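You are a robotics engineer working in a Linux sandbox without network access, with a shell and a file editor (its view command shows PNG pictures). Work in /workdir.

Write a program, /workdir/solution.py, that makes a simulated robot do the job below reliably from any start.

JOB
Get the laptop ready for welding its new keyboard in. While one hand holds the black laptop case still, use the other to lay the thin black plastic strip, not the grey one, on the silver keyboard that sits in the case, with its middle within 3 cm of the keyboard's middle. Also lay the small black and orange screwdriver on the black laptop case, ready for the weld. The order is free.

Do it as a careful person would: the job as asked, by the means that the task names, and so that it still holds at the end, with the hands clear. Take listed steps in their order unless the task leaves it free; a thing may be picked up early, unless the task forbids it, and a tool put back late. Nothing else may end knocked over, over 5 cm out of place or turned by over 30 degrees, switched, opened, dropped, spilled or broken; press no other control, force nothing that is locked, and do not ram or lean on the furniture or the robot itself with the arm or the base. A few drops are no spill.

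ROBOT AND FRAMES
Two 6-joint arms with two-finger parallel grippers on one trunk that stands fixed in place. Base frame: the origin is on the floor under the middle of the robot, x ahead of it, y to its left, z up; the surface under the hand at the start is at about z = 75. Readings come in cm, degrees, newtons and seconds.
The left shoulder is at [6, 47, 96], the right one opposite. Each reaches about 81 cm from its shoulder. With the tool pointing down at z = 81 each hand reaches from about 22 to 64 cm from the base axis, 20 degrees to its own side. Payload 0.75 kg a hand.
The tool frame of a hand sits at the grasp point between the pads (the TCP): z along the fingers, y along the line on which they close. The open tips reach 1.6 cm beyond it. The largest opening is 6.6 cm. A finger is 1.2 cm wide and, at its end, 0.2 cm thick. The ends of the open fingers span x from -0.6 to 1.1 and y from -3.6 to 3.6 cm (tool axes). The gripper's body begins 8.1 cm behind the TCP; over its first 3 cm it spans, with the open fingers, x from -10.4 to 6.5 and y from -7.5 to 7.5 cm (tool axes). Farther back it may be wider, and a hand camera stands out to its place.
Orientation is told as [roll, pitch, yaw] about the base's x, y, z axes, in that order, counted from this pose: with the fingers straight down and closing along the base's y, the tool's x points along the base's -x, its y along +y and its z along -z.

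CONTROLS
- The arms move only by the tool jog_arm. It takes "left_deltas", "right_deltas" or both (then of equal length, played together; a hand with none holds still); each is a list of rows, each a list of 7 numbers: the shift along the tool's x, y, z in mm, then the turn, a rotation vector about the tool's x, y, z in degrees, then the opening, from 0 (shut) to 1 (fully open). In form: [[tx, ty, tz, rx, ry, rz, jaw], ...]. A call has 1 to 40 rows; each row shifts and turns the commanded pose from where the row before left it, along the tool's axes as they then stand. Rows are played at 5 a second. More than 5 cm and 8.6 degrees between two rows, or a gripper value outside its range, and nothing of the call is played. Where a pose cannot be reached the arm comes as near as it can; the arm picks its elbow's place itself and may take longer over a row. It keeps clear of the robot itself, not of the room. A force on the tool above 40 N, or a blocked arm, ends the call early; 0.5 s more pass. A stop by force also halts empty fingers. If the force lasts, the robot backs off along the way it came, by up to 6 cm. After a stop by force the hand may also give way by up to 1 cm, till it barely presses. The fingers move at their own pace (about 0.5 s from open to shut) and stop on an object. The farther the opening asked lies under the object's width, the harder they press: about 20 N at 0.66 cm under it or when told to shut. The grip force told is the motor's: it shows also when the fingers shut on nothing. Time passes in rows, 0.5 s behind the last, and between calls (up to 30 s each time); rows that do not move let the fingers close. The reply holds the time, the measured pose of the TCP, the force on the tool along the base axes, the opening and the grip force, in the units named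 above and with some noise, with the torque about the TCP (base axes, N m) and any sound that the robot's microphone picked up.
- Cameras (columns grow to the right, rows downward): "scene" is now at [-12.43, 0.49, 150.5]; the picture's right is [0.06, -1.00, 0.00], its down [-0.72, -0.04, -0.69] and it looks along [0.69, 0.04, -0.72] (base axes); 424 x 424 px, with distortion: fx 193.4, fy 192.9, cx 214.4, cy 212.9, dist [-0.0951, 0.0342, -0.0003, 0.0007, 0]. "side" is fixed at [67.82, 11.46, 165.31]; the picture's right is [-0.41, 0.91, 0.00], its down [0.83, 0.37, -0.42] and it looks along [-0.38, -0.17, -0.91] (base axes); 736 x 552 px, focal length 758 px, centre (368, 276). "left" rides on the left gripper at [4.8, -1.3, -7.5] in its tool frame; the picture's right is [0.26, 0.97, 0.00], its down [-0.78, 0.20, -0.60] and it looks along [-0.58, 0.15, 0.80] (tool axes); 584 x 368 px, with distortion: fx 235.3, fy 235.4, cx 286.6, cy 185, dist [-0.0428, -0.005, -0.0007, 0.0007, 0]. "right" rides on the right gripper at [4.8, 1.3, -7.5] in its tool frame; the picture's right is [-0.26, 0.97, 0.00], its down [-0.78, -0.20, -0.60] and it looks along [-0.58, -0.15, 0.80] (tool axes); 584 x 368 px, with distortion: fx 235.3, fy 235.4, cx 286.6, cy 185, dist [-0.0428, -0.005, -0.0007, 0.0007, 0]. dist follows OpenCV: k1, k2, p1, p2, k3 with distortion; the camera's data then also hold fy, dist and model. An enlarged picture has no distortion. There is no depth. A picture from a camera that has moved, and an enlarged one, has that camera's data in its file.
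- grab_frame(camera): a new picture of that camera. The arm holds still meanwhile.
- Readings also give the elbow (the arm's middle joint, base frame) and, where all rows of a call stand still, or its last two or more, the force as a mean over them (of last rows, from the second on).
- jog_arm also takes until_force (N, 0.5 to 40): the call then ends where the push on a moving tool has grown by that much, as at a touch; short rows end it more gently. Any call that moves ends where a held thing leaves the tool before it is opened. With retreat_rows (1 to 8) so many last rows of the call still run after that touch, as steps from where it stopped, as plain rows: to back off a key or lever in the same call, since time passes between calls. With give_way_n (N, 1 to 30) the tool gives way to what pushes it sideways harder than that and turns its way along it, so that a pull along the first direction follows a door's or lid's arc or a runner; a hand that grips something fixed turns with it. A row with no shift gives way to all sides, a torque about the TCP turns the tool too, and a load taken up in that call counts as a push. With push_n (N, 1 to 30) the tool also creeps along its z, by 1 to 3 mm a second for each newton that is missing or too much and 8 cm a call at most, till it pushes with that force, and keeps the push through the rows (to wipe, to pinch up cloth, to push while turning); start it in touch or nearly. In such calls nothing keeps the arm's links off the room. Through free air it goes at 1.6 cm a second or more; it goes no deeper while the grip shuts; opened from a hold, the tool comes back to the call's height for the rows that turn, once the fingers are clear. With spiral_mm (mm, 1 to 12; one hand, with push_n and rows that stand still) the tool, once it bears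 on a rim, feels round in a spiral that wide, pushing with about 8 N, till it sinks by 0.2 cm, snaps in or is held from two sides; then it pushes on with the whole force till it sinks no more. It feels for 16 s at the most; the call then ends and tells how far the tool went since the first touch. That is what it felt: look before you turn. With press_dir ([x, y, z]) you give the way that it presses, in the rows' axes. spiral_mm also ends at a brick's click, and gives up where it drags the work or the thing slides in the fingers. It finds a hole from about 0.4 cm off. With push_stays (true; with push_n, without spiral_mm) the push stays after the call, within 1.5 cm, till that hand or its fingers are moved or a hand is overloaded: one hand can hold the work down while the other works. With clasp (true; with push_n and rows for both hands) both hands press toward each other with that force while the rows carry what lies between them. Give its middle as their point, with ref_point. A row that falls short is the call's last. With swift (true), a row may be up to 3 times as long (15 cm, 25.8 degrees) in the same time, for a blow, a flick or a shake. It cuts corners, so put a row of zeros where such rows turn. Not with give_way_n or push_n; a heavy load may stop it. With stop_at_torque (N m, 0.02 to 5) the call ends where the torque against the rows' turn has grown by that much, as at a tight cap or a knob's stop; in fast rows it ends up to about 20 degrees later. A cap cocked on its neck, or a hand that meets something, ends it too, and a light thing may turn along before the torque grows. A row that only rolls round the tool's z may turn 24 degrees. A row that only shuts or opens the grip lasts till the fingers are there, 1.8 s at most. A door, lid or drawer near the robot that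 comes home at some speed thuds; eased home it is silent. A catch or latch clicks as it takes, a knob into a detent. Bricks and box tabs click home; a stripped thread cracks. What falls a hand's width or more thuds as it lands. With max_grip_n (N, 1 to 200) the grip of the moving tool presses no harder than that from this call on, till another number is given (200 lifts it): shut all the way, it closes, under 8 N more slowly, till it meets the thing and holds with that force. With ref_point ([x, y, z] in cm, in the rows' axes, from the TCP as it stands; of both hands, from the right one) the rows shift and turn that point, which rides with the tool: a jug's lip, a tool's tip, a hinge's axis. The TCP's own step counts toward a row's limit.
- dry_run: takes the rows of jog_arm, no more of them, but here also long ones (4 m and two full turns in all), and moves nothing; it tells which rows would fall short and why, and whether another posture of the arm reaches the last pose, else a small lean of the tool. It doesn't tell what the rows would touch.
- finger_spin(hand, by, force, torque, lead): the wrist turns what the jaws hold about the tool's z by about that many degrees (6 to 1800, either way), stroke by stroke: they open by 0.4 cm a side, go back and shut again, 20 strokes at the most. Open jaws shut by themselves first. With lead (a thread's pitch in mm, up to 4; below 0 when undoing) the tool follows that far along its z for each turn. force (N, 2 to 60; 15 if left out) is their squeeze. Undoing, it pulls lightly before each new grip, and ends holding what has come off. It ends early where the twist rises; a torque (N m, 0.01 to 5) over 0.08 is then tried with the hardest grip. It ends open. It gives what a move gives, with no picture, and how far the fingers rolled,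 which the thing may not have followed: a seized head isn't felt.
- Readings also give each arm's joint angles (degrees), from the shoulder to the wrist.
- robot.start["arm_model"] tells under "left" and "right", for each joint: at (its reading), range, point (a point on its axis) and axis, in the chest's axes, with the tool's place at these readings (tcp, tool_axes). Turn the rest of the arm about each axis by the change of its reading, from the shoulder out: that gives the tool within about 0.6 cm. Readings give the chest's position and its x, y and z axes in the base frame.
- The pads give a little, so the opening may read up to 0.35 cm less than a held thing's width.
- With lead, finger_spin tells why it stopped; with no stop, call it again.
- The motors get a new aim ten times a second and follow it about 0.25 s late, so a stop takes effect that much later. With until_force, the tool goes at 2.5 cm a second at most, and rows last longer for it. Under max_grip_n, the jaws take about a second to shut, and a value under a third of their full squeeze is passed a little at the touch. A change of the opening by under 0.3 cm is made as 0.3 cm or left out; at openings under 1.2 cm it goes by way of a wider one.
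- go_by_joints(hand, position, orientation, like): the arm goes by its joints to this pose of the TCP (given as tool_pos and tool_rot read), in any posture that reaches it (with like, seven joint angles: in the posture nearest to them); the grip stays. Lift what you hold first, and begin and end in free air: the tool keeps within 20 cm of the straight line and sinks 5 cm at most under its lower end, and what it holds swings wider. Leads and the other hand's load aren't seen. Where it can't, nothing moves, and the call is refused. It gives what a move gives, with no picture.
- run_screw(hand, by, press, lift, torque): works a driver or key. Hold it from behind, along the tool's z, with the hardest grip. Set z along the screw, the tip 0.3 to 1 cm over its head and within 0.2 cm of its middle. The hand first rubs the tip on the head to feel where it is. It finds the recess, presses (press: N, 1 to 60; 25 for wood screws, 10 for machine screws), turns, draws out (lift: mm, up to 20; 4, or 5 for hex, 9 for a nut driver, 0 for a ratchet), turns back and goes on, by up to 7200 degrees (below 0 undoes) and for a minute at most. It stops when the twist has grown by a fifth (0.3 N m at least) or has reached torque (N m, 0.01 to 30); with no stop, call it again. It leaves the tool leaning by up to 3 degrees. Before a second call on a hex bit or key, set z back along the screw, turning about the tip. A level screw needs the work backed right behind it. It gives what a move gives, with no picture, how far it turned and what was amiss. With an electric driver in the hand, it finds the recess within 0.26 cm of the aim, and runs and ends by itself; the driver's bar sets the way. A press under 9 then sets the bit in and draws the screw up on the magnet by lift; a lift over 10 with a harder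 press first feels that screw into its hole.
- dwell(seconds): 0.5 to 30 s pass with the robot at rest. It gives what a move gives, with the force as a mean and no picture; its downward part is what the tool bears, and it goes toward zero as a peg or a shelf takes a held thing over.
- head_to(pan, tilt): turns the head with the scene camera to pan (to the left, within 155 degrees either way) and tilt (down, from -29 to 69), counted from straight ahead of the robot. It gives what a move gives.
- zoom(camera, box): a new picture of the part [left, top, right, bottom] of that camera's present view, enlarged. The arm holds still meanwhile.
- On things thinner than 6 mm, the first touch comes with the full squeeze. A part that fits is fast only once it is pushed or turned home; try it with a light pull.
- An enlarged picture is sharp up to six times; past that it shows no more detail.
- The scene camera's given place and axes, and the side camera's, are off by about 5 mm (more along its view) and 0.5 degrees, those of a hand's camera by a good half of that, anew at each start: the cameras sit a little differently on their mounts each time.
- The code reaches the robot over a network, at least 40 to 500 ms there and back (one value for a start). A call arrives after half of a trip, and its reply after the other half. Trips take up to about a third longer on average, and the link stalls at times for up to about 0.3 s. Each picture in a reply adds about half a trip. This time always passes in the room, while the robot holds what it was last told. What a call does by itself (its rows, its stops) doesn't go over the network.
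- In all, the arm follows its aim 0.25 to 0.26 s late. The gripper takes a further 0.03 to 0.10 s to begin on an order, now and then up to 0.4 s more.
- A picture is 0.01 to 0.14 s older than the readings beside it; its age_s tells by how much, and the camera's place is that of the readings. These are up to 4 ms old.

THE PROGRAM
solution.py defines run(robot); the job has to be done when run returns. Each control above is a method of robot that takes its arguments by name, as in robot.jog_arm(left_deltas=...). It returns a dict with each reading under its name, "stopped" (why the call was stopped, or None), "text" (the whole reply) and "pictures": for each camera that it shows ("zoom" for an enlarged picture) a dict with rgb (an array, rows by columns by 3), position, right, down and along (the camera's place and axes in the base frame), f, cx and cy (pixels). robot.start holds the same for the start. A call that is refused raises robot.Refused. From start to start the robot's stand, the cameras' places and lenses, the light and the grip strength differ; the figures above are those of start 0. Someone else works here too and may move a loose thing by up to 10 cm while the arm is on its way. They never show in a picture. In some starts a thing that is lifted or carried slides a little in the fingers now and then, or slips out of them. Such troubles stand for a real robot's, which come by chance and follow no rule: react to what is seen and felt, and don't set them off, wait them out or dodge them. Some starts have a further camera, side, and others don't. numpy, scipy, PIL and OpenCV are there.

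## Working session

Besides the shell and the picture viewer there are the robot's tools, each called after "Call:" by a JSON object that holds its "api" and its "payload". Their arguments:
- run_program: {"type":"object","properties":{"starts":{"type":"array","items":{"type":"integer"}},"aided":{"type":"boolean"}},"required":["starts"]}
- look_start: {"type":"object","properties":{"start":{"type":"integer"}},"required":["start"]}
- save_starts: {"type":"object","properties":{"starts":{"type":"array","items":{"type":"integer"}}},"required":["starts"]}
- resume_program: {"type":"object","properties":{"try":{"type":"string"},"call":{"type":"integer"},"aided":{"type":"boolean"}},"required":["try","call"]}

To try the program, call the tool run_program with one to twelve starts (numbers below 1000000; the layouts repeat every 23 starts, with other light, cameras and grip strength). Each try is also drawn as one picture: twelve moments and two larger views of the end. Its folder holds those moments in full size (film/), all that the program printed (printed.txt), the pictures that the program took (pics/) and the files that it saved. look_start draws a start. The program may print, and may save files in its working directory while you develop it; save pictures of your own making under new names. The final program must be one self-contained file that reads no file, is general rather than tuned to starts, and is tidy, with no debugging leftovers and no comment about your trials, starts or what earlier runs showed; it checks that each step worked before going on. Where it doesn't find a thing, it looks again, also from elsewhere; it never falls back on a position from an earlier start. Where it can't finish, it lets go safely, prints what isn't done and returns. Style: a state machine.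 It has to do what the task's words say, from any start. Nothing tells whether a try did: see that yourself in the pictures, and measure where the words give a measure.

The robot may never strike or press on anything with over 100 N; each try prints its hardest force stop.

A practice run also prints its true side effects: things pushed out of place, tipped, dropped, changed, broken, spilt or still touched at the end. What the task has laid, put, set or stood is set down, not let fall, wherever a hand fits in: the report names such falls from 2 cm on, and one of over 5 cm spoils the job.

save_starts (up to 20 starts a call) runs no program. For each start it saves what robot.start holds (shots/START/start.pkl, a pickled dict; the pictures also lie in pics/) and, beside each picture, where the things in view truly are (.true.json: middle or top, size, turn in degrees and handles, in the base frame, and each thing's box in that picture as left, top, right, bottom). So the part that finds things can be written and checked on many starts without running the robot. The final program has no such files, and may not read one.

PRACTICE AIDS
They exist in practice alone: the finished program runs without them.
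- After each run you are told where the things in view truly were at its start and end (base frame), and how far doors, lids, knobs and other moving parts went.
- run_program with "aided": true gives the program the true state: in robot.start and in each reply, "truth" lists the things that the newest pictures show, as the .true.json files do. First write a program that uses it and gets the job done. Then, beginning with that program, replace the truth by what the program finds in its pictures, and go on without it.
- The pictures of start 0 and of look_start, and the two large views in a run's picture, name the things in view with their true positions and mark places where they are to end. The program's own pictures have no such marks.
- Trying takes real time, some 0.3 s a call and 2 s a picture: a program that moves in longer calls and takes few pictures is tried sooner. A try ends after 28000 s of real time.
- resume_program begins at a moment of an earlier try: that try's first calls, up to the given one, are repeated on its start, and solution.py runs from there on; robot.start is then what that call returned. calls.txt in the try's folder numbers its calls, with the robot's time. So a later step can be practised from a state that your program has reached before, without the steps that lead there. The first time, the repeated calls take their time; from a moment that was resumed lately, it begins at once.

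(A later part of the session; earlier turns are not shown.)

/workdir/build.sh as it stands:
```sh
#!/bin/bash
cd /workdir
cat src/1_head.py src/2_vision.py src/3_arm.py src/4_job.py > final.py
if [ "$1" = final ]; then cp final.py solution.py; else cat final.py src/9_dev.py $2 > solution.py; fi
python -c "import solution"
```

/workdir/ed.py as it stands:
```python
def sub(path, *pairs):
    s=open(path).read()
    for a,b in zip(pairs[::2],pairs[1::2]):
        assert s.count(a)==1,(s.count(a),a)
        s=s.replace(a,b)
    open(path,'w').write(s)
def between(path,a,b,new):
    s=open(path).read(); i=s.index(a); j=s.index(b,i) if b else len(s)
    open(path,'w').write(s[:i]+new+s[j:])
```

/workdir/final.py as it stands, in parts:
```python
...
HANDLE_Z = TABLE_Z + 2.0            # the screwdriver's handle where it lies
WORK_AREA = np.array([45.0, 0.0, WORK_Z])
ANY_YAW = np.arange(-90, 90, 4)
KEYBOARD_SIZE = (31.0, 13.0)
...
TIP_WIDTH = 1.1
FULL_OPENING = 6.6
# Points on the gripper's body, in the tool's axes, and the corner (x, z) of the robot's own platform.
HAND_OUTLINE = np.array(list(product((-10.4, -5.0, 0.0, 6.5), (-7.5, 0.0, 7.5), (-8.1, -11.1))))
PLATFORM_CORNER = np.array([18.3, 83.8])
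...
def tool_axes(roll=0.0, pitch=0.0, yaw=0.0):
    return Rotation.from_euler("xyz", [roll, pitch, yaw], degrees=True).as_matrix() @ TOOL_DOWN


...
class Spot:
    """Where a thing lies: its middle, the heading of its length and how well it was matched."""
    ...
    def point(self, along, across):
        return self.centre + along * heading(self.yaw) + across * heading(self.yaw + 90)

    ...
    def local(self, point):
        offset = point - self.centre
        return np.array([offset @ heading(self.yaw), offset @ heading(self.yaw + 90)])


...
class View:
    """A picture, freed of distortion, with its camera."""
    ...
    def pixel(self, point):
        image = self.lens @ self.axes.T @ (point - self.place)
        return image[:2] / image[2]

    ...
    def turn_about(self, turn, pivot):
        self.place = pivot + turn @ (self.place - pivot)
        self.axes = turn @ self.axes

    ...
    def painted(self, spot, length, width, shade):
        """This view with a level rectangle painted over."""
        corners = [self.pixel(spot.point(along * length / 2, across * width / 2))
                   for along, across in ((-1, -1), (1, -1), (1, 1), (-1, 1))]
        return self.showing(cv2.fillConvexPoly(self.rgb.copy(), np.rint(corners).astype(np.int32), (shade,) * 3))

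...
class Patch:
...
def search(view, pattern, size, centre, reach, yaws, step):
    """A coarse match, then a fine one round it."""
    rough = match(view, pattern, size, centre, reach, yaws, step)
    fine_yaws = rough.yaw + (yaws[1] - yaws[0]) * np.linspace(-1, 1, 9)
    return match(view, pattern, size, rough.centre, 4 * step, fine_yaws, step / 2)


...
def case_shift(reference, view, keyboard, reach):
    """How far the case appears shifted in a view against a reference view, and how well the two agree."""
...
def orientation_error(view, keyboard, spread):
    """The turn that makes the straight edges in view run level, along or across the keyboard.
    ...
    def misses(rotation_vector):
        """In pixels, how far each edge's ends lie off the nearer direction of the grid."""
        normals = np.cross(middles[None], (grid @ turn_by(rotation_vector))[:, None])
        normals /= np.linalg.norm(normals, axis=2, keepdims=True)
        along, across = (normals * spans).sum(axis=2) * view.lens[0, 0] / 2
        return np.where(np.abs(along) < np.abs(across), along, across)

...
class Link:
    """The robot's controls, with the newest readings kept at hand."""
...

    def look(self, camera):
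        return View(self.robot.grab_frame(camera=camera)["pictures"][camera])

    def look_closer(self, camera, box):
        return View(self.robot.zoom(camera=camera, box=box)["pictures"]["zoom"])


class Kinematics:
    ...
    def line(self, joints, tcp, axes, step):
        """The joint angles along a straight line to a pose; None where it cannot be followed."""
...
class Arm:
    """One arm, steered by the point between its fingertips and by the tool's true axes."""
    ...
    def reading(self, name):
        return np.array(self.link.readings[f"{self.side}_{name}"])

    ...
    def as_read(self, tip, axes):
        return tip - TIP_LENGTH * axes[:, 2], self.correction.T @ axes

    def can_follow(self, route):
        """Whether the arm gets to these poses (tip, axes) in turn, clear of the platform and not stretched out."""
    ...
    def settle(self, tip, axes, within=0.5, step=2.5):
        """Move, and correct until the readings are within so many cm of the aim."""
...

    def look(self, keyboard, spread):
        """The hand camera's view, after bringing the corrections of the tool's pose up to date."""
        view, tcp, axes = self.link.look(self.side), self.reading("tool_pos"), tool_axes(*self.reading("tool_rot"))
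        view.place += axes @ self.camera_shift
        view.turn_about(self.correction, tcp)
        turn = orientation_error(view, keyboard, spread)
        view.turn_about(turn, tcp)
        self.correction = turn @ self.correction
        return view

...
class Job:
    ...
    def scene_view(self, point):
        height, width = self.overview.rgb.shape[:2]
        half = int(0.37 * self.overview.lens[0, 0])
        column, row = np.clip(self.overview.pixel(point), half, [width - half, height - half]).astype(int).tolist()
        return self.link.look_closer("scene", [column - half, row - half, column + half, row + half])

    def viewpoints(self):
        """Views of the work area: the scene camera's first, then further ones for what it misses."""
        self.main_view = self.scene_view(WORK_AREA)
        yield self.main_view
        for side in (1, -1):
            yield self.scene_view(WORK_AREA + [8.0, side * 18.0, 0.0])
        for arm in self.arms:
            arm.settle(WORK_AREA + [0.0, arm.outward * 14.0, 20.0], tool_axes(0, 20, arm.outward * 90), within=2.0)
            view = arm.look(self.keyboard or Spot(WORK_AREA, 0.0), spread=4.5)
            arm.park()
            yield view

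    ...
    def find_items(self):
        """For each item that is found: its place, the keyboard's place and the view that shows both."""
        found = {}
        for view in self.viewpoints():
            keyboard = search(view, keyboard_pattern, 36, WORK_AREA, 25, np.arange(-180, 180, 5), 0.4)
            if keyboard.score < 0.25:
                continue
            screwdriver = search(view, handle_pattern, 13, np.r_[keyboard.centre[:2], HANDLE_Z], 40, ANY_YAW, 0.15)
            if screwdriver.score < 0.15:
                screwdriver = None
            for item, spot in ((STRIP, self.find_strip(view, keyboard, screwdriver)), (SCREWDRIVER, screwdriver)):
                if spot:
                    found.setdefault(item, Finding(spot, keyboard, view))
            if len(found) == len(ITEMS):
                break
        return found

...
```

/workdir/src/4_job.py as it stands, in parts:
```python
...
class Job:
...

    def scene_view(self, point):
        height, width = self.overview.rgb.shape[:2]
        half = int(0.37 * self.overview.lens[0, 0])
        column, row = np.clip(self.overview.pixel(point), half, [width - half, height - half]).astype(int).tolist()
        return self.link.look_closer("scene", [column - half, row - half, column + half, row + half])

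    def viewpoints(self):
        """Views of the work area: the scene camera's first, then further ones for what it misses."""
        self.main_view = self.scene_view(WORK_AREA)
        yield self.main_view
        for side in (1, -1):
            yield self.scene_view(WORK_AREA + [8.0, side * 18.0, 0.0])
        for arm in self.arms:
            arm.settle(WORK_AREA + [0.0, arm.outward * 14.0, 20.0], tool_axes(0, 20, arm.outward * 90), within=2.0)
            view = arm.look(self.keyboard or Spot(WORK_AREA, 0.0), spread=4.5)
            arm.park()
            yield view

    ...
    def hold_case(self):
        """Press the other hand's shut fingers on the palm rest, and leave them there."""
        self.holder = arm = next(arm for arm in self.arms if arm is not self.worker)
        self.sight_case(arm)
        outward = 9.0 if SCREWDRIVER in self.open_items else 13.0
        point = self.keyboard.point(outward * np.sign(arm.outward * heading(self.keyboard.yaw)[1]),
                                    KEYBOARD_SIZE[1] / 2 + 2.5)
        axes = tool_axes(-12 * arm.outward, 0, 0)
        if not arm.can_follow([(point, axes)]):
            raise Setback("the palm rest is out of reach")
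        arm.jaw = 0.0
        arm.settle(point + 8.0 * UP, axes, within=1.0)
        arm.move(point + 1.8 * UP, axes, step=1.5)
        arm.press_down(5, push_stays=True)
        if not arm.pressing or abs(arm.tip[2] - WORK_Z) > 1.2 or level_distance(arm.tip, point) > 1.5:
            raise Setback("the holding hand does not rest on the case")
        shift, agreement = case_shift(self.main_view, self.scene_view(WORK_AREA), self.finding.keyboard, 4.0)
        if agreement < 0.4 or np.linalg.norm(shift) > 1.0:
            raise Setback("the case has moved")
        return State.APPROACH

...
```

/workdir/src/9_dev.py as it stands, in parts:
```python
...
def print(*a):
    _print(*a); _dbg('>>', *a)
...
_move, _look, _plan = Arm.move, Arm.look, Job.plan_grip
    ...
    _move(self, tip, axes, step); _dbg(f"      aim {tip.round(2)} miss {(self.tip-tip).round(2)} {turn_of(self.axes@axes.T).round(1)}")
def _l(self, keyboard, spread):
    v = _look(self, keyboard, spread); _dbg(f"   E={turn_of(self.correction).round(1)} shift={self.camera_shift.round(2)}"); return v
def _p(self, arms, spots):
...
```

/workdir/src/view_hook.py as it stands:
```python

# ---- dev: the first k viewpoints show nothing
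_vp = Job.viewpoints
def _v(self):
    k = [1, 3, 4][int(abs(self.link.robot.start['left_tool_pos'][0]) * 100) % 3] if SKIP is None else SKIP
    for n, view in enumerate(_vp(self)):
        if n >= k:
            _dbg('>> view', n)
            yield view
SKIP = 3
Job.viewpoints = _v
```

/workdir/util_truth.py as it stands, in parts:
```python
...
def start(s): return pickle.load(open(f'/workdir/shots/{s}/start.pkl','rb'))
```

View /workdir/v/a.png

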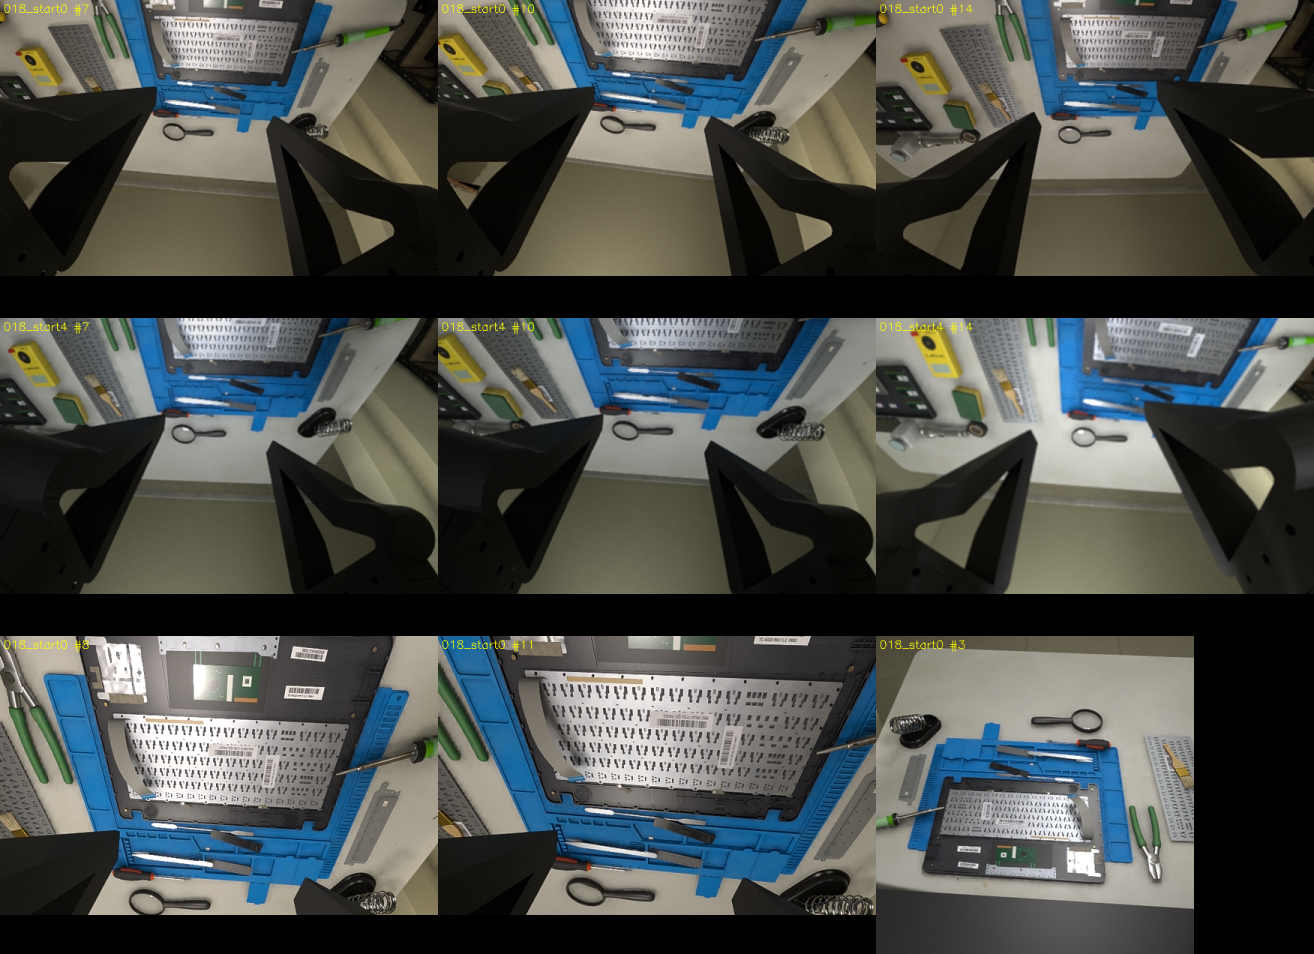

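```bash
cd /workdir && python - <<'EOF'
from ed import *
sub('src/3_arm.py',
'''    def look(self, camera):
        return View(self.robot.grab_frame(camera=camera)["pictures"][camera])

    def look_closer(self, camera, box):
        return View(self.robot.zoom(camera=camera, box=box)["pictures"]["zoom"])
''',
'''    def look(self, camera, box=None):
        """The camera's whole view, or this box of it enlarged."""
        if box:
            return View(self.robot.zoom(camera=camera, box=box)["pictures"]["zoom"])
        return View(self.robot.grab_frame(camera=camera)["pictures"][camera])
''',
'''    def look(self, keyboard, spread):
''','''    def look(self, keyboard, spread, box=None):
''',
'''        view, tcp, axes = self.link.look(self.side), self.reading("tool_pos"), tool_axes(*self.reading("tool_rot"))
''','''        view = self.link.look(self.side, box)
        tcp, axes = self.reading("tool_pos"), tool_axes(*self.reading("tool_rot"))
''')
sub('src/4_job.py',
'self.link.look_closer("scene",','self.link.look("scene",',
'''            arm.settle(WORK_AREA + [0.0, arm.outward * 14.0, 20.0], tool_axes(0, 20, arm.outward * 90), within=2.0)
            view = arm.look(self.keyboard or Spot(WORK_AREA, 0.0), spread=4.5)
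''','''            arm.settle(WORK_AREA + [-16.0, arm.outward * 3.0, 36.0], tool_axes(0, -7, -15 * arm.outward), within=2.0)
            view = arm.look(self.keyboard or Spot(WORK_AREA, 0.0), spread=4.5, box=ABOVE_FINGERS)
''',
"screwdriver = search(view, handle_pattern, 13, np.r_[keyboard.centre[:2], HANDLE_Z], 40, ANY_YAW, 0.15)",
"screwdriver = search(view, handle_pattern, 13, np.r_[WORK_AREA[:2], HANDLE_Z], 33, ANY_YAW, 0.15)")
sub('src/1_head.py','FULL_OPENING = 6.6\n','FULL_OPENING = 6.6\nABOVE_FINGERS = [120, 0, 464, 150]  # the part of a hand camera\'s picture that the open fingers leave free\n')
sub('src/9_dev.py','def _l(self, keyboard, spread):\n    v = _look(self, keyboard, spread)','def _l(self, keyboard, spread, box=None):\n    v = _look(self, keyboard, spread, box)')
EOF
./build.sh dev src/view_hook.py
cat > t_look.py <<'EOF'
import pickle
from final import *
for run in ('018_start0','018_start4'):
    st,L=pickle.load(open(f'runs/{run}/log.pkl','rb'))
    for n in (3,4,5,8,15):
        r=L[n-1]['r']; view=View(r['pictures']['zoom'])
        if n>5:
            side='left' if n<13 else 'right'
            t=orientation_error(view,Spot(WORK_AREA,0.0),4.5); view.turn_about(t,np.array(r[side+'_tool_pos']))
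        kb=search(view, keyboard_pattern, 36, WORK_AREA, 25, np.arange(-180, 180, 5), 0.4)
        sd=search(view, handle_pattern, 13, np.r_[WORK_AREA[:2], HANDLE_Z], 33, ANY_YAW, 0.15)
        masked=view
        for end in (-1, 1):
            frame = Spot(kb.point(end * (KEYBOARD_SIZE[0] / 2 + 2.5), 0), kb.yaw)
            masked = masked.painted(frame, 5, 2 * KEYBOARD_SIZE[1], 0)
        s=search(masked, black_strip_pattern, 12, kb.centre, 25, ANY_YAW, 0.15)
        s2=search(masked.painted(s,11,3,160), black_strip_pattern, 12, kb.centre, 25, ANY_YAW, 0.15)
        f=lambda s:f"{s.score:.2f}@{kb.local(s.centre).round(1)}"
        print(run,n,view.rgb.shape,'kb',round(kb.score,2),kb.centre[:2].round(1),kb.yaw,'sd',f(sd),'strip',f(s),f(s2))
EOF
python t_look.py
```

```text
018_start0 3 (424, 424, 3) kb 0.45 [39.8  4. ] 88.75 sd 0.34@[-17.2 -20.9] strip 0.72@[  3.  -12.2] 0.28@[11.8 14.7]
018_start0 4 (424, 424, 3) kb 0.46 [39.8  4. ] 88.75 sd 0.34@[-17.2 -20.9] strip 0.74@[  3.  -12.2] 0.28@[11.7 14.7]
018_start0 5 (424, 424, 3) kb 0.3 [39.8  7.8] 90.0 sd 0.34@[-21.4 -20.5] strip 0.74@[ -1.1 -12.3] 0.35@[2.8 7.3]Traceback (most recent call last):
  File "/workdir/t_look.py", line 9, in <module>
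    t=orientation_error(view,Spot(WORK_AREA,0.0),4.5); view.turn_about(t,np.array(r[side+'_tool_pos']))
                                                                                  ~^^^^^^^^^^^^^^^^^^
KeyError: 'left_tool_pos'
```

```bash
cd /workdir && python - <<'EOF'
from ed import *
sub('src/4_job.py',
'''    def scene_view(self, point):
        height, width = self.overview.rgb.shape[:2]
        half = int(0.37 * self.overview.lens[0, 0])
        column, row = np.clip(self.overview.pixel(point), half, [width - half, height - half]).astype(int).tolist()
''','''    def scene_view(self):
        """The work area, enlarged."""
        height, width = self.overview.rgb.shape[:2]
        half = int(0.37 * self.overview.lens[0, 0])
        column, row = np.clip(self.overview.pixel(WORK_AREA), half, [width - half, height - half]).astype(int).tolist()
''',
'''        """Views of the work area: the scene camera's first, then further ones for what it misses."""
        self.main_view = self.scene_view(WORK_AREA)
        yield self.main_view
        for side in (1, -1):
            yield self.scene_view(WORK_AREA + [8.0, side * 18.0, 0.0])
''','''        """Views of the work area: the scene camera's first, then each hand's from above, for what it misses."""
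        self.main_view = self.scene_view()
        yield self.main_view
''',
"case_shift(self.main_view, self.scene_view(WORK_AREA),","case_shift(self.main_view, self.scene_view(),")
sub('src/view_hook.py','SKIP = 3','SKIP = None','k = [1, 3, 4][int(abs(self.link.robot.start[\'left_tool_pos\'][0]) * 100) % 3]','k = [1, 2][int(abs(self.link.robot.start[\'left_tool_pos\'][0]) * 100) % 2]')
sub('t_look.py',"np.array(r[side+'_tool_pos'])","np.array(L[n-3]['r'][side+'_tool_pos'])","(3,4,5,8,15)","(3,8,15)")
EOF
./build.sh dev src/view_hook.py; python t_look.py
```

```text
018_start0 3 (424, 424, 3) kb 0.45 [39.8  4. ] 88.75 sd 0.34@[-17.2 -20.9] strip 0.72@[  3.  -12.2] 0.28@[11.8 14.7]
018_start0 8 (372, 584, 3) kb 0.41 [40.2  4.8] 88.75 sd 0.33@[-16.8 -21.1] strip 0.48@[  4.  -12.5] 0.18@[-19.6   7.6]
018_start0 15 (372, 584, 3) kb 0.45 [39.4  5. ] 90.0 sd 0.40@[-17.6 -21. ] strip 0.80@[  2.5 -12.3] 0.23@[18.   7.7]
018_start4 3 (424, 424, 3) kb 0.42 [34.8  9.2] 90.0 sd 0.32@[-16.9 -20.6] strip 0.80@[  3.1 -11.9] 0.24@[5.5 7. ]
018_start4 8 (372, 584, 3) kb 0.42 [35.8 10.2] 88.75 sd 0.28@[-16.9 -21. ] strip 0.80@[  3.2 -12.1] 0.04@[9.3 7.2]
018_start4 15 (372, 584, 3) kb 0.3 [35.2  9.4] 90.0 sd 0.34@[-17.4 -21. ] strip 0.80@[  2.3 -12.3] 0.38@[-0.3  7.1]
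```

Call:
{"api": "run_program", "payload": {"starts": [20,0,4,21], "aided": true}}

```text
start 20: the program ran to its end; ended at 11 s after 21 calls; force stops 0; side effects: none; picture: runs/019_start20/film.png
truly, at the start (base frame, cm): black plastic strip middle [47.2, 6.8, 75.7], turned -106.0 degrees; laptop top case middle [32.1, 4.0, 75.6], turned -90.0 degrees; new laptop keyboard middle [35.2, 4.3, 75.6], turned -90.0 degrees; small screwdriver middle [56.1, -9.5, 76.7], turned 84.0 degrees; keyboard flat lead end middle [37.0, -8.6, 78.3], turned to -0.0 degrees (shut -25.0, open 150.0); keyboard flat lead middle [31.7, -10.4, 77.8], turned to -0.1 degrees (shut -25.0, open 150.0); pliers middle [29.9, -22.2, 75.8], turned -178.0 degrees; green soldering iron middle [31.1, 30.0, 76.3], turned -72.0 degrees; steel bracket middle [43.5, 29.2, 75.1], turned -90.0 degrees; tweezers arm middle [52.0, -4.6, 76.1], turned to -0.0 degrees (shut 0.0, open 3.0); steel tweezers middle [52.0, -5.1, 75.6], turned -94.0 degrees; steel pry tool middle [45.4, 0.6, 75.4], turned -92.0 degrees; first parts box lid middle [53.0, 21.1, 75.9], turned to -0.0 degrees (shut 0.0, open 186.0); second parts box lid middle [53.0, 16.6, 75.9], turned to -0.0 degrees (shut 0.0, open 186.0); old laptop keyboard middle [46.0, -33.1, 75.3], turned 2.0 degrees; silicone repair mat middle [40.7, 3.3, 75.4], turned -90.0 degrees
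truly, at the end (base frame, cm): black plastic strip middle [47.2, 6.8, 75.7], turned -106.0 degrees; laptop top case middle [32.1, 4.0, 75.6], turned -90.0 degrees; new laptop keyboard middle [35.2, 4.3, 75.6], turned -90.0 degrees; small screwdriver middle [56.1, -9.5, 76.7], turned 84.0 degrees; green soldering iron middle [31.1, 30.0, 76.3], turned -72.0 degrees; pliers middle [29.9, -22.2, 75.8], turned -178.0 degrees; thermometer switch middle [36.2, -50.3, 78.1], turned to -12.0 degrees (shut -12.0, open 12.0); steel bracket middle [43.5, 29.2, 75.1], turned -90.0 degrees; old laptop keyboard middle [46.0, -33.1, 75.3], turned 2.0 degrees; tip thermometer middle [41.0, -48.0, 76.6], turned -90.0 degrees; keyboard flat lead middle [31.7, -10.4, 77.8], turned to -0.1 degrees (shut -25.0, open 150.0); small wooden brush middle [51.0, -33.0, 75.9], turned -165.0 degrees; keyboard flat lead end middle [37.0, -8.6, 78.3], turned to -0.0 degrees (shut -25.0, open 150.0); big flat screwdriver middle [26.7, -61.4, 76.2], turned -90.0 degrees; first parts box lid middle [53.0, 21.1, 75.9], turned to -0.0 degrees (shut 0.0, open 186.0); sponge middle [55.0, -46.0, 76.6]
truly, parts that move: keyboard flat lead end turns from -25 (shut) to 150 (open) degrees: -0 at the start, -0 to -0 on the way, -0 at the end; keyboard flat lead turns from -25 (shut) to 150 (open) degrees: -0.1 at the start, -0.1 to -0.1 on the way, -0.1 at the end; tweezers arm turns from 0 (shut) to 3 (open) degrees: -0 at the start, -0 to -0 on the way, -0 at the end; first parts box lid turns from 0 (shut) to 186 (open) degrees: -0 at the start, -0 to -0 on the way, -0 at the end; second parts box lid turns from 0 (shut) to 186 (open) degrees: -0 at the start, -0 to -0 on the way, -0 at the end; thermometer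 switch turns from -12 (shut) to 12 (open) degrees: -12 at the start, -12 to -12 on the way, -12 at the end
SURVEY: the left arm does not reach its aim
SURVEY: the left arm does not reach its aim
SURVEY: the left arm does not reach its aim
SURVEY: the left arm does not reach its aim
SURVEY: the left arm does not reach its aim
SURVEY: the left arm does not reach its aim
SURVEY: the left arm does not reach its aim
SURVEY: the left arm does not reach its aim
SURVEY: the left arm does not reach its aim
SURVEY: the left arm does not reach its aim
SURVEY: the left arm does not reach its aim
SURVEY: the left arm does not reach its aim
SURVEY: the left arm does not reach its aim
SURVEY: the left arm does not reach its aim
SURVEY: the left arm does not reach its aim
SURVEY: the left arm does not reach its aim
SURVEY: the left arm does not reach its aim
SURVEY: the left arm does not reach its aim
SURVEY: the left arm does not reach its aim
Not done: the black strip is not seen in its place.
Not done: the screwdriver is not seen in its place.

start 0: the program ran to its end; ended at 12 s after 21 calls; force stops 0; side effects: none; picture: runs/019_start0/film.png
truly, at the start (base frame, cm): black plastic strip middle [52.2, 6.8, 75.7], turned -106.0 degrees; laptop top case middle [37.1, 4.0, 75.6], turned -90.0 degrees; new laptop keyboard middle [40.2, 4.3, 75.6], turned -90.0 degrees; small screwdriver middle [61.1, -9.5, 76.7], turned 84.0 degrees; green soldering iron middle [36.1, 30.0, 76.3], turned -72.0 degrees; steel bracket middle [48.5, 29.2, 75.1], turned -90.0 degrees; keyboard flat lead middle [36.7, -10.4, 77.8], turned to -0.1 degrees (shut -25.0, open 150.0); keyboard flat lead end middle [42.0, -8.6, 78.3], turned to -0.0 degrees (shut -25.0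, open 150.0); first parts box lid middle [58.0, 21.1, 75.9], turned to -0.0 degrees (shut 0.0, open 186.0); second parts box lid middle [58.0, 16.6, 75.9], turned to -0.0 degrees (shut 0.0, open 186.0); pliers middle [34.9, -22.2, 75.8], turned -178.0 degrees; silicone repair mat middle [45.7, 3.3, 75.4], turned -90.0 degrees; soldering iron stand middle [63.0, 31.1, 79.7], turned -117.0 degrees; grey plastic strip middle [58.2, 5.8, 75.6], turned -97.0 degrees; steel pry tool middle [50.4, 0.6, 75.4], turned -92.0 degrees; third parts box lid middle [65.0, 12.5, 75.5], turned to 185.6 degrees (shut 0.0, open 186.0)
truly, at the end (base frame, cm): black plastic strip middle [52.2, 6.8, 75.7], turned -106.0 degrees; laptop top case middle [37.1, 4.0, 75.6], turned -90.0 degrees; new laptop keyboard middle [40.2, 4.3, 75.6], turned -90.0 degrees; small screwdriver middle [61.1, -9.5, 76.7], turned 84.0 degrees; green soldering iron middle [36.1, 30.0, 76.3], turned -72.0 degrees; pliers middle [34.9, -22.2, 75.8], turned -178.0 degrees; thermometer switch middle [41.2, -50.3, 78.1], turned to -12.0 degrees (shut -12.0, open 12.0); steel bracket middle [48.5, 29.2, 75.1], turned -90.0 degrees; tip thermometer middle [46.0, -48.0, 76.6], turned -90.0 degrees; keyboard flat lead middle [36.7, -10.4, 77.8], turned to -0.1 degrees (shut -25.0, open 150.0); old laptop keyboard middle [51.0, -33.1, 75.3], turned 2.0 degrees; big flat screwdriver middle [31.7, -61.4, 76.2], turned -90.0 degrees; keyboard flat lead end middle [42.0, -8.6, 78.3], turned to -0.0 degrees (shut -25.0, open 150.0); small wooden brush middle [56.0, -33.0, 75.9], turned -165.0 degrees; first parts box lid middle [58.0, 21.1, 75.9], turned to -0.0 degrees (shut 0.0, open 186.0); sponge middle [60.0, -46.0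, 76.6]
truly, parts that move: keyboard flat lead turns from -25 (shut) to 150 (open) degrees: -0.1 at the start, -0.1 to -0.1 on the way, -0.1 at the end; keyboard flat lead end turns from -25 (shut) to 150 (open) degrees: -0 at the start, -0 to -0 on the way, -0 at the end; first parts box lid turns from 0 (shut) to 186 (open) degrees: -0 at the start, -0 to -0 on the way, -0 at the end; second parts box lid turns from 0 (shut) to 186 (open) degrees: -0 at the start, -0 to -0 on the way, -0 at the end; third parts box lid turns from 0 (shut) to 186 (open) degrees: 185.6 at the start, 185.6 to 185.6 on the way, 185.6 at the end; tweezers arm turns from 0 (shut) to 3 (open) degrees: -0 at the start, -0 to -0 on the way, -0 at the end; thermometer switch turns from -12 (shut) to 12 (open) degrees: -12 at the start, -12 to -12 on the way, -12 at the end
SURVEY: the left arm does not reach its aim
SURVEY: the left arm does not reach its aim
SURVEY: the left arm does not reach its aim
SURVEY: the left arm does not reach its aim
SURVEY: the left arm does not reach its aim
SURVEY: the left arm does not reach its aim
SURVEY: the left arm does not reach its aim
SURVEY: the left arm does not reach its aim
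SURVEY: the left arm does not reach its aim
SURVEY: the left arm does not reach its aim
SURVEY: the left arm does not reach its aim
SURVEY: the left arm does not reach its aim
SURVEY: the left arm does not reach its aim
SURVEY: the left arm does not reach its aim
SURVEY: the left arm does not reach its aim
SURVEY: the left arm does not reach its aim
SURVEY: the left arm does not reach its aim
SURVEY: the left arm does not reach its aim
SURVEY: the left arm does not reach its aim
Not done: the black strip is not seen in its place.
Not done: the screwdriver is not seen in its place.

start 4: the program ran to its end; ended at 18 s after 21 calls; force stops 0; side effects: none; picture: runs/019_start4/film.png
truly, at the start (base frame, cm): black plastic strip middle [47.2, 11.8, 75.7], turned -106.0 degrees; laptop top case middle [32.1, 9.0, 75.6], turned -90.0 degrees; new laptop keyboard middle [35.2, 9.3, 75.6], turned -90.0 degrees; small screwdriver middle [56.1, -4.5, 76.7], turned 84.0 degrees; keyboard flat lead middle [31.7, -5.4, 77.8], turned to -0.1 degrees (shut -25.0, open 150.0); keyboard flat lead end middle [37.0, -3.6, 78.3], turned to -0.0 degrees (shut -25.0, open 150.0); pliers middle [29.9, -17.2, 75.8], turned -178.0 degrees; steel bracket middle [43.5, 34.2, 75.1], turned -90.0 degrees; first parts box lid middle [53.0, 26.1, 75.9], turned to -0.0 degrees (shut 0.0, open 186.0); second parts box lid middle [53.0, 21.6, 75.9], turned to -0.0 degrees (shut 0.0, open 186.0); steel pry tool middle [45.4, 5.6, 75.4], turned -92.0 degrees; green soldering iron middle [31.1, 35.0, 76.3], turned -72.0 degrees; silicone repair mat middle [40.7, 8.3, 75.4], turned -90.0 degrees; tweezers arm middle [52.0, 0.4, 76.1], turned to -0.0 degrees (shut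 0.0, open 3.0); soldering iron stand middle [58.0, 36.1, 79.7], turned -117.0 degrees; steel tweezers middle [52.0, -0.1, 75.6], turned -94.0 degrees
truly, at the end (base frame, cm): black plastic strip middle [47.2, 11.8, 75.7], turned -106.0 degrees; laptop top case middle [32.1, 9.0, 75.6], turned -90.0 degrees; new laptop keyboard middle [35.2, 9.3, 75.6], turned -90.0 degrees; small screwdriver middle [56.1, -4.5, 76.7], turned 84.0 degrees; green soldering iron middle [31.1, 35.0, 76.3], turned -72.0 degrees; thermometer switch middle [36.2, -45.3, 78.1], turned to -12.0 degrees (shut -12.0, open 12.0); tip thermometer middle [41.0, -43.0, 76.6], turned -90.0 degrees; steel bracket middle [43.5, 34.2, 75.1], turned -90.0 degrees; pliers middle [29.9, -17.2, 75.8], turned -178.0 degrees; big flat screwdriver middle [26.7, -56.4, 76.2], turned -90.0 degrees; old laptop keyboard middle [46.0, -28.1, 75.3], turned 2.0 degrees; small wooden brush middle [51.0, -28.0, 75.9], turned -165.0 degrees; first parts box lid middle [53.0, 26.1, 75.9], turned to -0.0 degrees (shut 0.0, open 186.0); keyboard flat lead middle [31.7, -5.4, 77.8], turned to -0.1 degrees (shut -25.0, open 150.0); second parts box lid middle [53.0, 21.6, 75.9], turned to -0.0 degrees (shut 0.0, open 186.0); sponge middle [55.0, -41.0, 76.6]
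truly, parts that move: keyboard flat lead turns from -25 (shut) to 150 (open) degrees: -0.1 at the start, -0.1 to -0.1 on the way, -0.1 at the end; keyboard flat lead end turns from -25 (shut) to 150 (open) degrees: -0 at the start, -0 to -0 on the way, -0 at the end; first parts box lid turns from 0 (shut) to 186 (open) degrees: -0 at the start, -0 to -0 on the way, -0 at the end; second parts box lid turns from 0 (shut) to 186 (open) degrees: -0 at the start, -0 to -0 on the way, -0 at the end; tweezers arm turns from 0 (shut) to 3 (open) degrees: -0 at the start, -0 to -0 on the way, -0 at the end; thermometer switch turns from -12 (shut) to 12 (open) degrees: -12 at the start, -12 to -12 on the way, -12 at the end
SURVEY: the left arm does not reach its aim
SURVEY: the left arm does not reach its aim
SURVEY: the left arm does not reach its aim
SURVEY: the left arm does not reach its aim
SURVEY: the left arm does not reach its aim
SURVEY: the left arm does not reach its aim
SURVEY: the left arm does not reach its aim
SURVEY: the left arm does not reach its aim
SURVEY: the left arm does not reach its aim
SURVEY: the left arm does not reach its aim
SURVEY: the left arm does not reach its aim
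SURVEY: the left arm does not reach its aim
SURVEY: the left arm does not reach its aim
SURVEY: the left arm does not reach its aim
SURVEY: the left arm does not reach its aim
SURVEY: the left arm does not reach its aim
SURVEY: the left arm does not reach its aim
SURVEY: the left arm does not reach its aim
SURVEY: the left arm does not reach its aim
Not done: the black strip is not seen in its place.
Not done: the screwdriver is not seen in its place.

start 21: the program ran to its end; ended at 10 s after 21 calls; force stops 0; side effects: none; picture: runs/019_start21/film.png
truly, at the start (base frame, cm): black plastic strip middle [47.2, 6.8, 75.7], turned -106.0 degrees; laptop top case middle [32.1, 4.0, 75.6], turned -90.0 degrees; new laptop keyboard middle [35.2, 4.3, 75.6], turned -90.0 degrees; small screwdriver middle [56.1, -9.5, 76.7], turned 84.0 degrees; keyboard flat lead middle [31.7, -10.4, 77.8], turned to -0.1 degrees (shut -25.0, open 150.0); keyboard flat lead end middle [37.0, -8.6, 78.3], turned to -0.0 degrees (shut -25.0, open 150.0); green soldering iron middle [31.1, 30.0, 76.3], turned -72.0 degrees; pliers middle [29.9, -22.2, 75.8], turned -178.0 degrees; steel bracket middle [43.5, 29.2, 75.1], turned -90.0 degrees; first parts box lid middle [53.0, 21.1, 75.9], turned to -0.0 degrees (shut 0.0, open 186.0); second parts box lid middle [53.0, 16.6, 75.9], turned to -0.0 degrees (shut 0.0, open 186.0); silicone repair mat middle [40.7, 3.3, 75.4], turned -90.0 degrees; grey plastic strip middle [53.2, 5.8, 75.6], turned -97.0 degrees; steel pry tool middle [45.4, 0.6, 75.4], turned -92.0 degrees; soldering iron stand middle [58.0, 31.1, 79.7], turned -117.0 degrees; tweezers arm middle [52.0, -4.6, 76.1], turned to -0.0 degrees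 (shut 0.0, open 3.0)
truly, at the end (base frame, cm): black plastic strip middle [47.2, 6.8, 75.7], turned -106.0 degrees; laptop top case middle [32.1, 4.0, 75.6], turned -90.0 degrees; new laptop keyboard middle [35.2, 4.3, 75.6], turned -90.0 degrees; small screwdriver middle [56.1, -9.5, 76.7], turned 84.0 degrees; green soldering iron middle [31.1, 30.0, 76.3], turned -72.0 degrees; pliers middle [29.9, -22.2, 75.8], turned -178.0 degrees; thermometer switch middle [36.2, -50.3, 78.1], turned to -12.0 degrees (shut -12.0, open 12.0); steel bracket middle [43.5, 29.2, 75.1], turned -90.0 degrees; old laptop keyboard middle [46.0, -33.1, 75.3], turned 2.0 degrees; tip thermometer middle [41.0, -48.0, 76.6], turned -90.0 degrees; keyboard flat lead middle [31.7, -10.4, 77.8], turned to -0.1 degrees (shut -25.0, open 150.0); small wooden brush middle [51.0, -33.0, 75.9], turned -165.0 degrees; keyboard flat lead end middle [37.0, -8.6, 78.3], turned to -0.0 degrees (shut -25.0, open 150.0); big flat screwdriver middle [26.7, -61.4, 76.2], turned -90.0 degrees; first parts box lid middle [53.0, 21.1, 75.9], turned to -0.0 degrees (shut 0.0, open 186.0); sponge middle [55.0, -46.0, 76.6]
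truly, parts that move: keyboard flat lead turns from -25 (shut) to 150 (open) degrees: -0.1 at the start, -0.1 to -0.1 on the way, -0.1 at the end; keyboard flat lead end turns from -25 (shut) to 150 (open) degrees: -0 at the start, -0 to -0 on the way, -0 at the end; first parts box lid turns from 0 (shut) to 186 (open) degrees: -0 at the start, -0 to -0 on the way, -0 at the end; second parts box lid turns from 0 (shut) to 186 (open) degrees: -0 at the start, -0 to -0 on the way, -0 at the end; tweezers arm turns from 0 (shut) to 3 (open) degrees: -0 at the start, -0 to -0 on the way, -0 at the end; thermometer switch turns from -12 (shut) to 12 (open) degrees: -12 at the start, -12 to -12 on the way, -12 at the end
SURVEY: the left arm does not reach its aim
SURVEY: the left arm does not reach its aim
SURVEY: the left arm does not reach its aim
SURVEY: the left arm does not reach its aim
SURVEY: the left arm does not reach its aim
SURVEY: the left arm does not reach its aim
SURVEY: the left arm does not reach its aim
SURVEY: the left arm does not reach its aim
SURVEY: the left arm does not reach its aim
SURVEY: the left arm does not reach its aim
SURVEY: the left arm does not reach its aim
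SURVEY: the left arm does not reach its aim
SURVEY: the left arm does not reach its aim
SURVEY: the left arm does not reach its aim
SURVEY: the left arm does not reach its aim
SURVEY: the left arm does not reach its aim
SURVEY: the left arm does not reach its aim
SURVEY: the left arm does not reach its aim
SURVEY: the left arm does not reach its aim
Not done: the black strip is not seen in its place.
Not done: the screwdriver is not seen in its place.
```

```bash
cd /workdir && cat > t_reach.py <<'EOF'
import pickle
from final import *
st,L=pickle.load(open('runs/019_start0/log.pkl','rb'))
class R: start=st
link=Link(R); arms=[Arm(link,'left'),Arm(link,'right')]; link.readings=L[1]['r']
print(arms[0].kinematics.ranges.tolist())
for tip,p in (([30,6,112],-12),([29,3,111.7],-7),([29,3,108],-7),([29,3,105],-7),([27,3,108],-12),([26,3,110],-14),([27,5,106],-10)):
    for a in arms:
        t=np.array(tip,float)*[1,a.outward,1]; ax=tool_axes(0,p,-15*a.outward)
        path=a.kinematics.line(a.joints,*a.as_read(t,ax),2.5)
        print(tip,p,a.side,None if path is None else path[-1].round(0), a.can_follow([(t,ax)]))
EOF
python t_reach.py
```

```text
[[-175.0, 175.0], [-104.0, 70.0], [2.0, 178.0], [-175.0, 175.0], [-105.0, 126.0], [-175.0, 175.0]]
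[30, 6, 112] -12 left [ 64.  22.  46.  -9. 104.  46.] False
[30, 6, 112] -12 right [ 64.  22.  45.  -9. 104.  46.] False
[29, 3, 111.7] -7 left None False
[29, 3, 111.7] -7 right None False
[29, 3, 108] -7 left [ 65.  29.  42.  -5. 105.  48.] False
[29, 3, 108] -7 right [ 65.  29.  42.  -5. 105.  48.] False
[29, 3, 105] -7 left [65. 26. 52. -5. 97. 49.] True
[29, 3, 105] -7 right [65. 26. 52. -5. 97. 49.] True
[27, 3, 108] -12 left [ 69.  22.  53. -10.  98.  52.] True
[27, 3, 108] -12 right [ 69.  23.  53. -10.  98.  52.] True
[26, 3, 110] -14 left [ 71.  22.  50. -12. 100.  53.] True
[26, 3, 110] -14 right [ 71.  22.  50. -12. 100.  53.] True
[27, 5, 106] -10 left [67. 18. 63. -8. 93. 51.] True
[27, 5, 106] -10 right [67. 18. 63. -8. 93. 51.] True
```

```bash
cd /workdir && python - <<'EOF'
from ed import *
sub('src/4_job.py',
'''            arm.settle(WORK_AREA + [-16.0, arm.outward * 3.0, 36.0], tool_axes(0, -7, -15 * arm.outward), within=2.0)
''','''            arm.settle(WORK_AREA + [-18.0, arm.outward * 4.0, 32.0], tool_axes(0, -12, -15 * arm.outward), within=2.0)
''')
EOF
./build.sh dev src/view_hook.py
```

```text
(no output)
```

Call:
{"api": "run_program", "payload": {"starts": [0,4,21], "aided": true}}

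```text
start 0: the program ran to its end; ended at 167 s after 72 calls; force stops 0; side effects: none; picture: runs/020_start0/film.png
truly, at the start (base frame, cm): black plastic strip middle [52.2, 6.8, 75.7], turned -106.0 degrees; laptop top case middle [37.1, 4.0, 75.6], turned -90.0 degrees; new laptop keyboard middle [40.2, 4.3, 75.6], turned -90.0 degrees; small screwdriver middle [61.1, -9.5, 76.7], turned 84.0 degrees; green soldering iron middle [36.1, 30.0, 76.3], turned -72.0 degrees; steel bracket middle [48.5, 29.2, 75.1], turned -90.0 degrees; keyboard flat lead middle [36.7, -10.4, 77.8], turned to -0.1 degrees (shut -25.0, open 150.0); keyboard flat lead end middle [42.0, -8.6, 78.3], turned to -0.0 degrees (shut -25.0, open 150.0); first parts box lid middle [58.0, 21.1, 75.9], turned to -0.0 degrees (shut 0.0, open 186.0); second parts box lid middle [58.0, 16.6, 75.9], turned to -0.0 degrees (shut 0.0, open 186.0); pliers middle [34.9, -22.2, 75.8], turned -178.0 degrees; silicone repair mat middle [45.7, 3.3, 75.4], turned -90.0 degrees; soldering iron stand middle [63.0, 31.1, 79.7], turned -117.0 degrees; grey plastic strip middle [58.2, 5.8, 75.6], turned -97.0 degrees; steel pry tool middle [50.4, 0.6, 75.4], turned -92.0 degrees; third parts box lid middle [65.0, 12.5, 75.5], turned to 185.6 degrees (shut 0.0, open 186.0)
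truly, at the end (base frame, cm): black plastic strip middle [39.9, 4.1, 75.9], turned -90.0 degrees; laptop top case middle [37.1, 4.1, 75.6], turned -90.0 degrees; new laptop keyboard middle [40.2, 4.4, 75.6], turned -90.0 degrees; small screwdriver middle [30.9, 9.0, 76.4], turned 90.0 degrees; green soldering iron middle [36.1, 30.0, 76.3], turned -72.0 degrees; pliers middle [34.9, -22.2, 75.8], turned -178.0 degrees; thermometer switch middle [41.2, -50.3, 78.1], turned to -12.0 degrees (shut -12.0, open 12.0); steel bracket middle [48.5, 29.2, 75.1], turned -90.0 degrees; tip thermometer middle [46.0, -48.0, 76.6], turned -90.0 degrees; keyboard flat lead middle [36.9, -10.3, 77.6], turned to -3.2 degrees (shut -25.0, open 150.0); old laptop keyboard middle [51.0, -33.1, 75.3], turned 2.0 degrees; big flat screwdriver middle [31.7, -61.4, 76.2], turned -90.0 degrees; keyboard flat lead end middle [42.1, -8.5, 77.8], turned to -0.8 degrees (shut -25.0, open 150.0); small wooden brush middle [56.0, -33.0, 75.9], turned -165.0 degrees; first parts box lid middle [58.1, 21.1, 75.9], turned to -0.0 degrees (shut 0.0, open 186.0); second parts box lid middle [58.1, 16.6, 75.9], turned to -0.0 degrees (shut 0.0, open 186.0)
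truly, parts that move: keyboard flat lead turns from -25 (shut) to 150 (open) degrees: -0.1 at the start, -3.2 to -0.1 on the way, -3.2 at the end; keyboard flat lead end turns from -25 (shut) to 150 (open) degrees: -0 at the start, -0.8 to -0 on the way, -0.8 at the end; first parts box lid turns from 0 (shut) to 186 (open) degrees: -0 at the start, -0 to -0 on the way, -0 at the end; second parts box lid turns from 0 (shut) to 186 (open) degrees: -0 at the start, -0 to -0 on the way, -0 at the end; third parts box lid turns from 0 (shut) to 186 (open) degrees: 185.6 at the start, 185.6 to 185.8 on the way, 185.8 at the end; tweezers arm turns from 0 (shut) to 3 (open) degrees: -0 at the start, -0 to -0 on the way, -0 at the end; thermometer switch turns from -12 (shut) to 12 (open) degrees: -12 at the start, -12 to -12 on the way, -12 at the end
The left hand goes for the black strip.
The right hand goes for the screwdriver.
Done: the strip lies on the keyboard and the screwdriver on the case.

start 4: the program ran to its end; ended at 162 s after 63 calls; force stops 0; side effects: none; picture: runs/020_start4/film.png
truly, at the start (base frame, cm): black plastic strip middle [47.2, 11.8, 75.7], turned -106.0 degrees; laptop top case middle [32.1, 9.0, 75.6], turned -90.0 degrees; new laptop keyboard middle [35.2, 9.3, 75.6], turned -90.0 degrees; small screwdriver middle [56.1, -4.5, 76.7], turned 84.0 degrees; keyboard flat lead middle [31.7, -5.4, 77.8], turned to -0.1 degrees (shut -25.0, open 150.0); keyboard flat lead end middle [37.0, -3.6, 78.3], turned to -0.0 degrees (shut -25.0, open 150.0); pliers middle [29.9, -17.2, 75.8], turned -178.0 degrees; steel bracket middle [43.5, 34.2, 75.1], turned -90.0 degrees; first parts box lid middle [53.0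, 26.1, 75.9], turned to -0.0 degrees (shut 0.0, open 186.0); second parts box lid middle [53.0, 21.6, 75.9], turned to -0.0 degrees (shut 0.0, open 186.0); steel pry tool middle [45.4, 5.6, 75.4], turned -92.0 degrees; green soldering iron middle [31.1, 35.0, 76.3], turned -72.0 degrees; silicone repair mat middle [40.7, 8.3, 75.4], turned -90.0 degrees; tweezers arm middle [52.0, 0.4, 76.1], turned to -0.0 degrees (shut 0.0, open 3.0); soldering iron stand middle [58.0, 36.1, 79.7], turned -117.0 degrees; steel tweezers middle [52.0, -0.1, 75.6], turned -94.0 degrees
truly, at the end (base frame, cm): black plastic strip middle [34.6, 9.0, 75.9], turned -90.0 degrees; laptop top case middle [32.1, 9.1, 75.6], turned -90.0 degrees; new laptop keyboard middle [35.2, 9.4, 75.6], turned -90.0 degrees; small screwdriver middle [24.3, 13.6, 76.5], turned 92.0 degrees; green soldering iron middle [31.1, 35.0, 76.3], turned -72.0 degrees; thermometer switch middle [36.2, -45.3, 78.1], turned to -12.0 degrees (shut -12.0, open 12.0); tip thermometer middle [41.0, -43.0, 76.6], turned -90.0 degrees; steel bracket middle [43.5, 34.2, 75.1], turned -90.0 degrees; pliers middle [29.9, -17.2, 75.8], turned -178.0 degrees; old laptop keyboard middle [46.0, -28.1, 75.3], turned 2.0 degrees; big flat screwdriver middle [26.7, -56.4, 76.2], turned -90.0 degrees; small wooden brush middle [51.0, -28.0, 75.9], turned -165.0 degrees; first parts box lid middle [53.1, 26.1, 75.9], turned to -0.0 degrees (shut 0.0, open 186.0); second parts box lid middle [53.1, 21.6, 75.9], turned to -0.0 degrees (shut 0.0, open 186.0); keyboard flat lead middle [31.9, -5.2, 77.6], turned to -3.5 degrees (shut -25.0, open 150.0); sponge middle [55.0, -41.0, 76.6]
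truly, parts that move: keyboard flat lead turns from -25 (shut) to 150 (open) degrees: -0.1 at the start, -3.5 to -0.1 on the way, -3.5 at the end; keyboard flat lead end turns from -25 (shut) to 150 (open) degrees: -0 at the start, -0.9 to -0 on the way, -0.9 at the end; first parts box lid turns from 0 (shut) to 186 (open) degrees: -0 at the start, -0 to -0 on the way, -0 at the end; second parts box lid turns from 0 (shut) to 186 (open) degrees: -0 at the start, -0 to -0 on the way, -0 at the end; tweezers arm turns from 0 (shut) to 3 (open) degrees: -0 at the start, -0 to -0 on the way, -0 at the end; thermometer switch turns from -12 (shut) to 12 (open) degrees: -12 at the start, -12 to -12 on the way, -12 at the end; third parts box lid turns from 0 (shut) to 186 (open) degrees: 185.8 at the start, 185.8 to 185.8 on the way, 185.8 at the end
The left hand goes for the black strip.
The right hand goes for the screwdriver.
Done: the strip lies on the keyboard and the screwdriver on the case.

start 21: the program ran to its end; ended at 180 s after 77 calls; force stops 0; side effects: none; picture: runs/020_start21/film.png
truly, at the start (base frame, cm): black plastic strip middle [47.2, 6.8, 75.7], turned -106.0 degrees; laptop top case middle [32.1, 4.0, 75.6], turned -90.0 degrees; new laptop keyboard middle [35.2, 4.3, 75.6], turned -90.0 degrees; small screwdriver middle [56.1, -9.5, 76.7], turned 84.0 degrees; keyboard flat lead middle [31.7, -10.4, 77.8], turned to -0.1 degrees (shut -25.0, open 150.0); keyboard flat lead end middle [37.0, -8.6, 78.3], turned to -0.0 degrees (shut -25.0, open 150.0); green soldering iron middle [31.1, 30.0, 76.3], turned -72.0 degrees; pliers middle [29.9, -22.2, 75.8], turned -178.0 degrees; steel bracket middle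 [43.5, 29.2, 75.1], turned -90.0 degrees; first parts box lid middle [53.0, 21.1, 75.9], turned to -0.0 degrees (shut 0.0, open 186.0); second parts box lid middle [53.0, 16.6, 75.9], turned to -0.0 degrees (shut 0.0, open 186.0); silicone repair mat middle [40.7, 3.3, 75.4], turned -90.0 degrees; grey plastic strip middle [53.2, 5.8, 75.6], turned -97.0 degrees; steel pry tool middle [45.4, 0.6, 75.4], turned -92.0 degrees; soldering iron stand middle [58.0, 31.1, 79.7], turned -117.0 degrees; tweezers arm middle [52.0, -4.6, 76.1], turned to -0.0 degrees (shut 0.0, open 3.0)
truly, at the end (base frame, cm): black plastic strip middle [35.6, 3.6, 75.9], turned -90.0 degrees; laptop top case middle [32.1, 4.2, 75.6], turned -90.0 degrees; new laptop keyboard middle [35.2, 4.5, 75.6], turned -90.0 degrees; small screwdriver middle [56.1, -9.5, 76.7], turned 84.0 degrees; green soldering iron middle [31.1, 30.0, 76.3], turned -72.0 degrees; pliers middle [29.9, -22.2, 75.8], turned -178.0 degrees; thermometer switch middle [36.2, -50.3, 78.1], turned to -12.0 degrees (shut -12.0, open 12.0); steel bracket middle [43.5, 29.2, 75.1], turned -90.0 degrees; old laptop keyboard middle [46.0, -33.1, 75.3], turned 2.0 degrees; tip thermometer middle [41.0, -48.0, 76.6], turned -90.0 degrees; keyboard flat lead middle [31.8, -10.2, 77.6], turned to -3.2 degrees (shut -25.0, open 150.0); small wooden brush middle [51.0, -33.0, 75.9], turned -165.0 degrees; keyboard flat lead end middle [37.1, -8.4, 77.8], turned to -0.8 degrees (shut -25.0, open 150.0); big flat screwdriver middle [26.7, -61.4, 76.2], turned -90.0 degrees; first parts box lid middle [53.1, 21.1, 75.9], turned to -0.0 degrees (shut 0.0, open 186.0); sponge middle [55.0, -46.0, 76.6]
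truly, parts that move: keyboard flat lead turns from -25 (shut) to 150 (open) degrees: -0.1 at the start, -3.2 to -0.1 on the way, -3.2 at the end; keyboard flat lead end turns from -25 (shut) to 150 (open) degrees: -0 at the start, -0.8 to -0 on the way, -0.8 at the end; first parts box lid turns from 0 (shut) to 186 (open) degrees: -0 at the start, -0 to -0 on the way, -0 at the end; second parts box lid turns from 0 (shut) to 186 (open) degrees: -0 at the start, -0 to -0 on the way, -0 at the end; tweezers arm turns from 0 (shut) to 3 (open) degrees: -0 at the start, -0 to -0 on the way, -0 at the end; thermometer switch turns from -12 (shut) to 12 (open) degrees: -12 at the start, -12 to -12 on the way, -12 at the end; third parts box lid turns from 0 (shut) to 186 (open) degrees: 185.8 at the start, 185.8 to 185.8 on the way, 185.8 at the end
The left hand goes for the black strip.
ALIGN: the black strip is not where it was seen
The left hand goes for the black strip.
HOLD_CASE: the palm rest is out of reach
The left hand goes for the black strip.
Not done: the screwdriver is not seen in its place.
```

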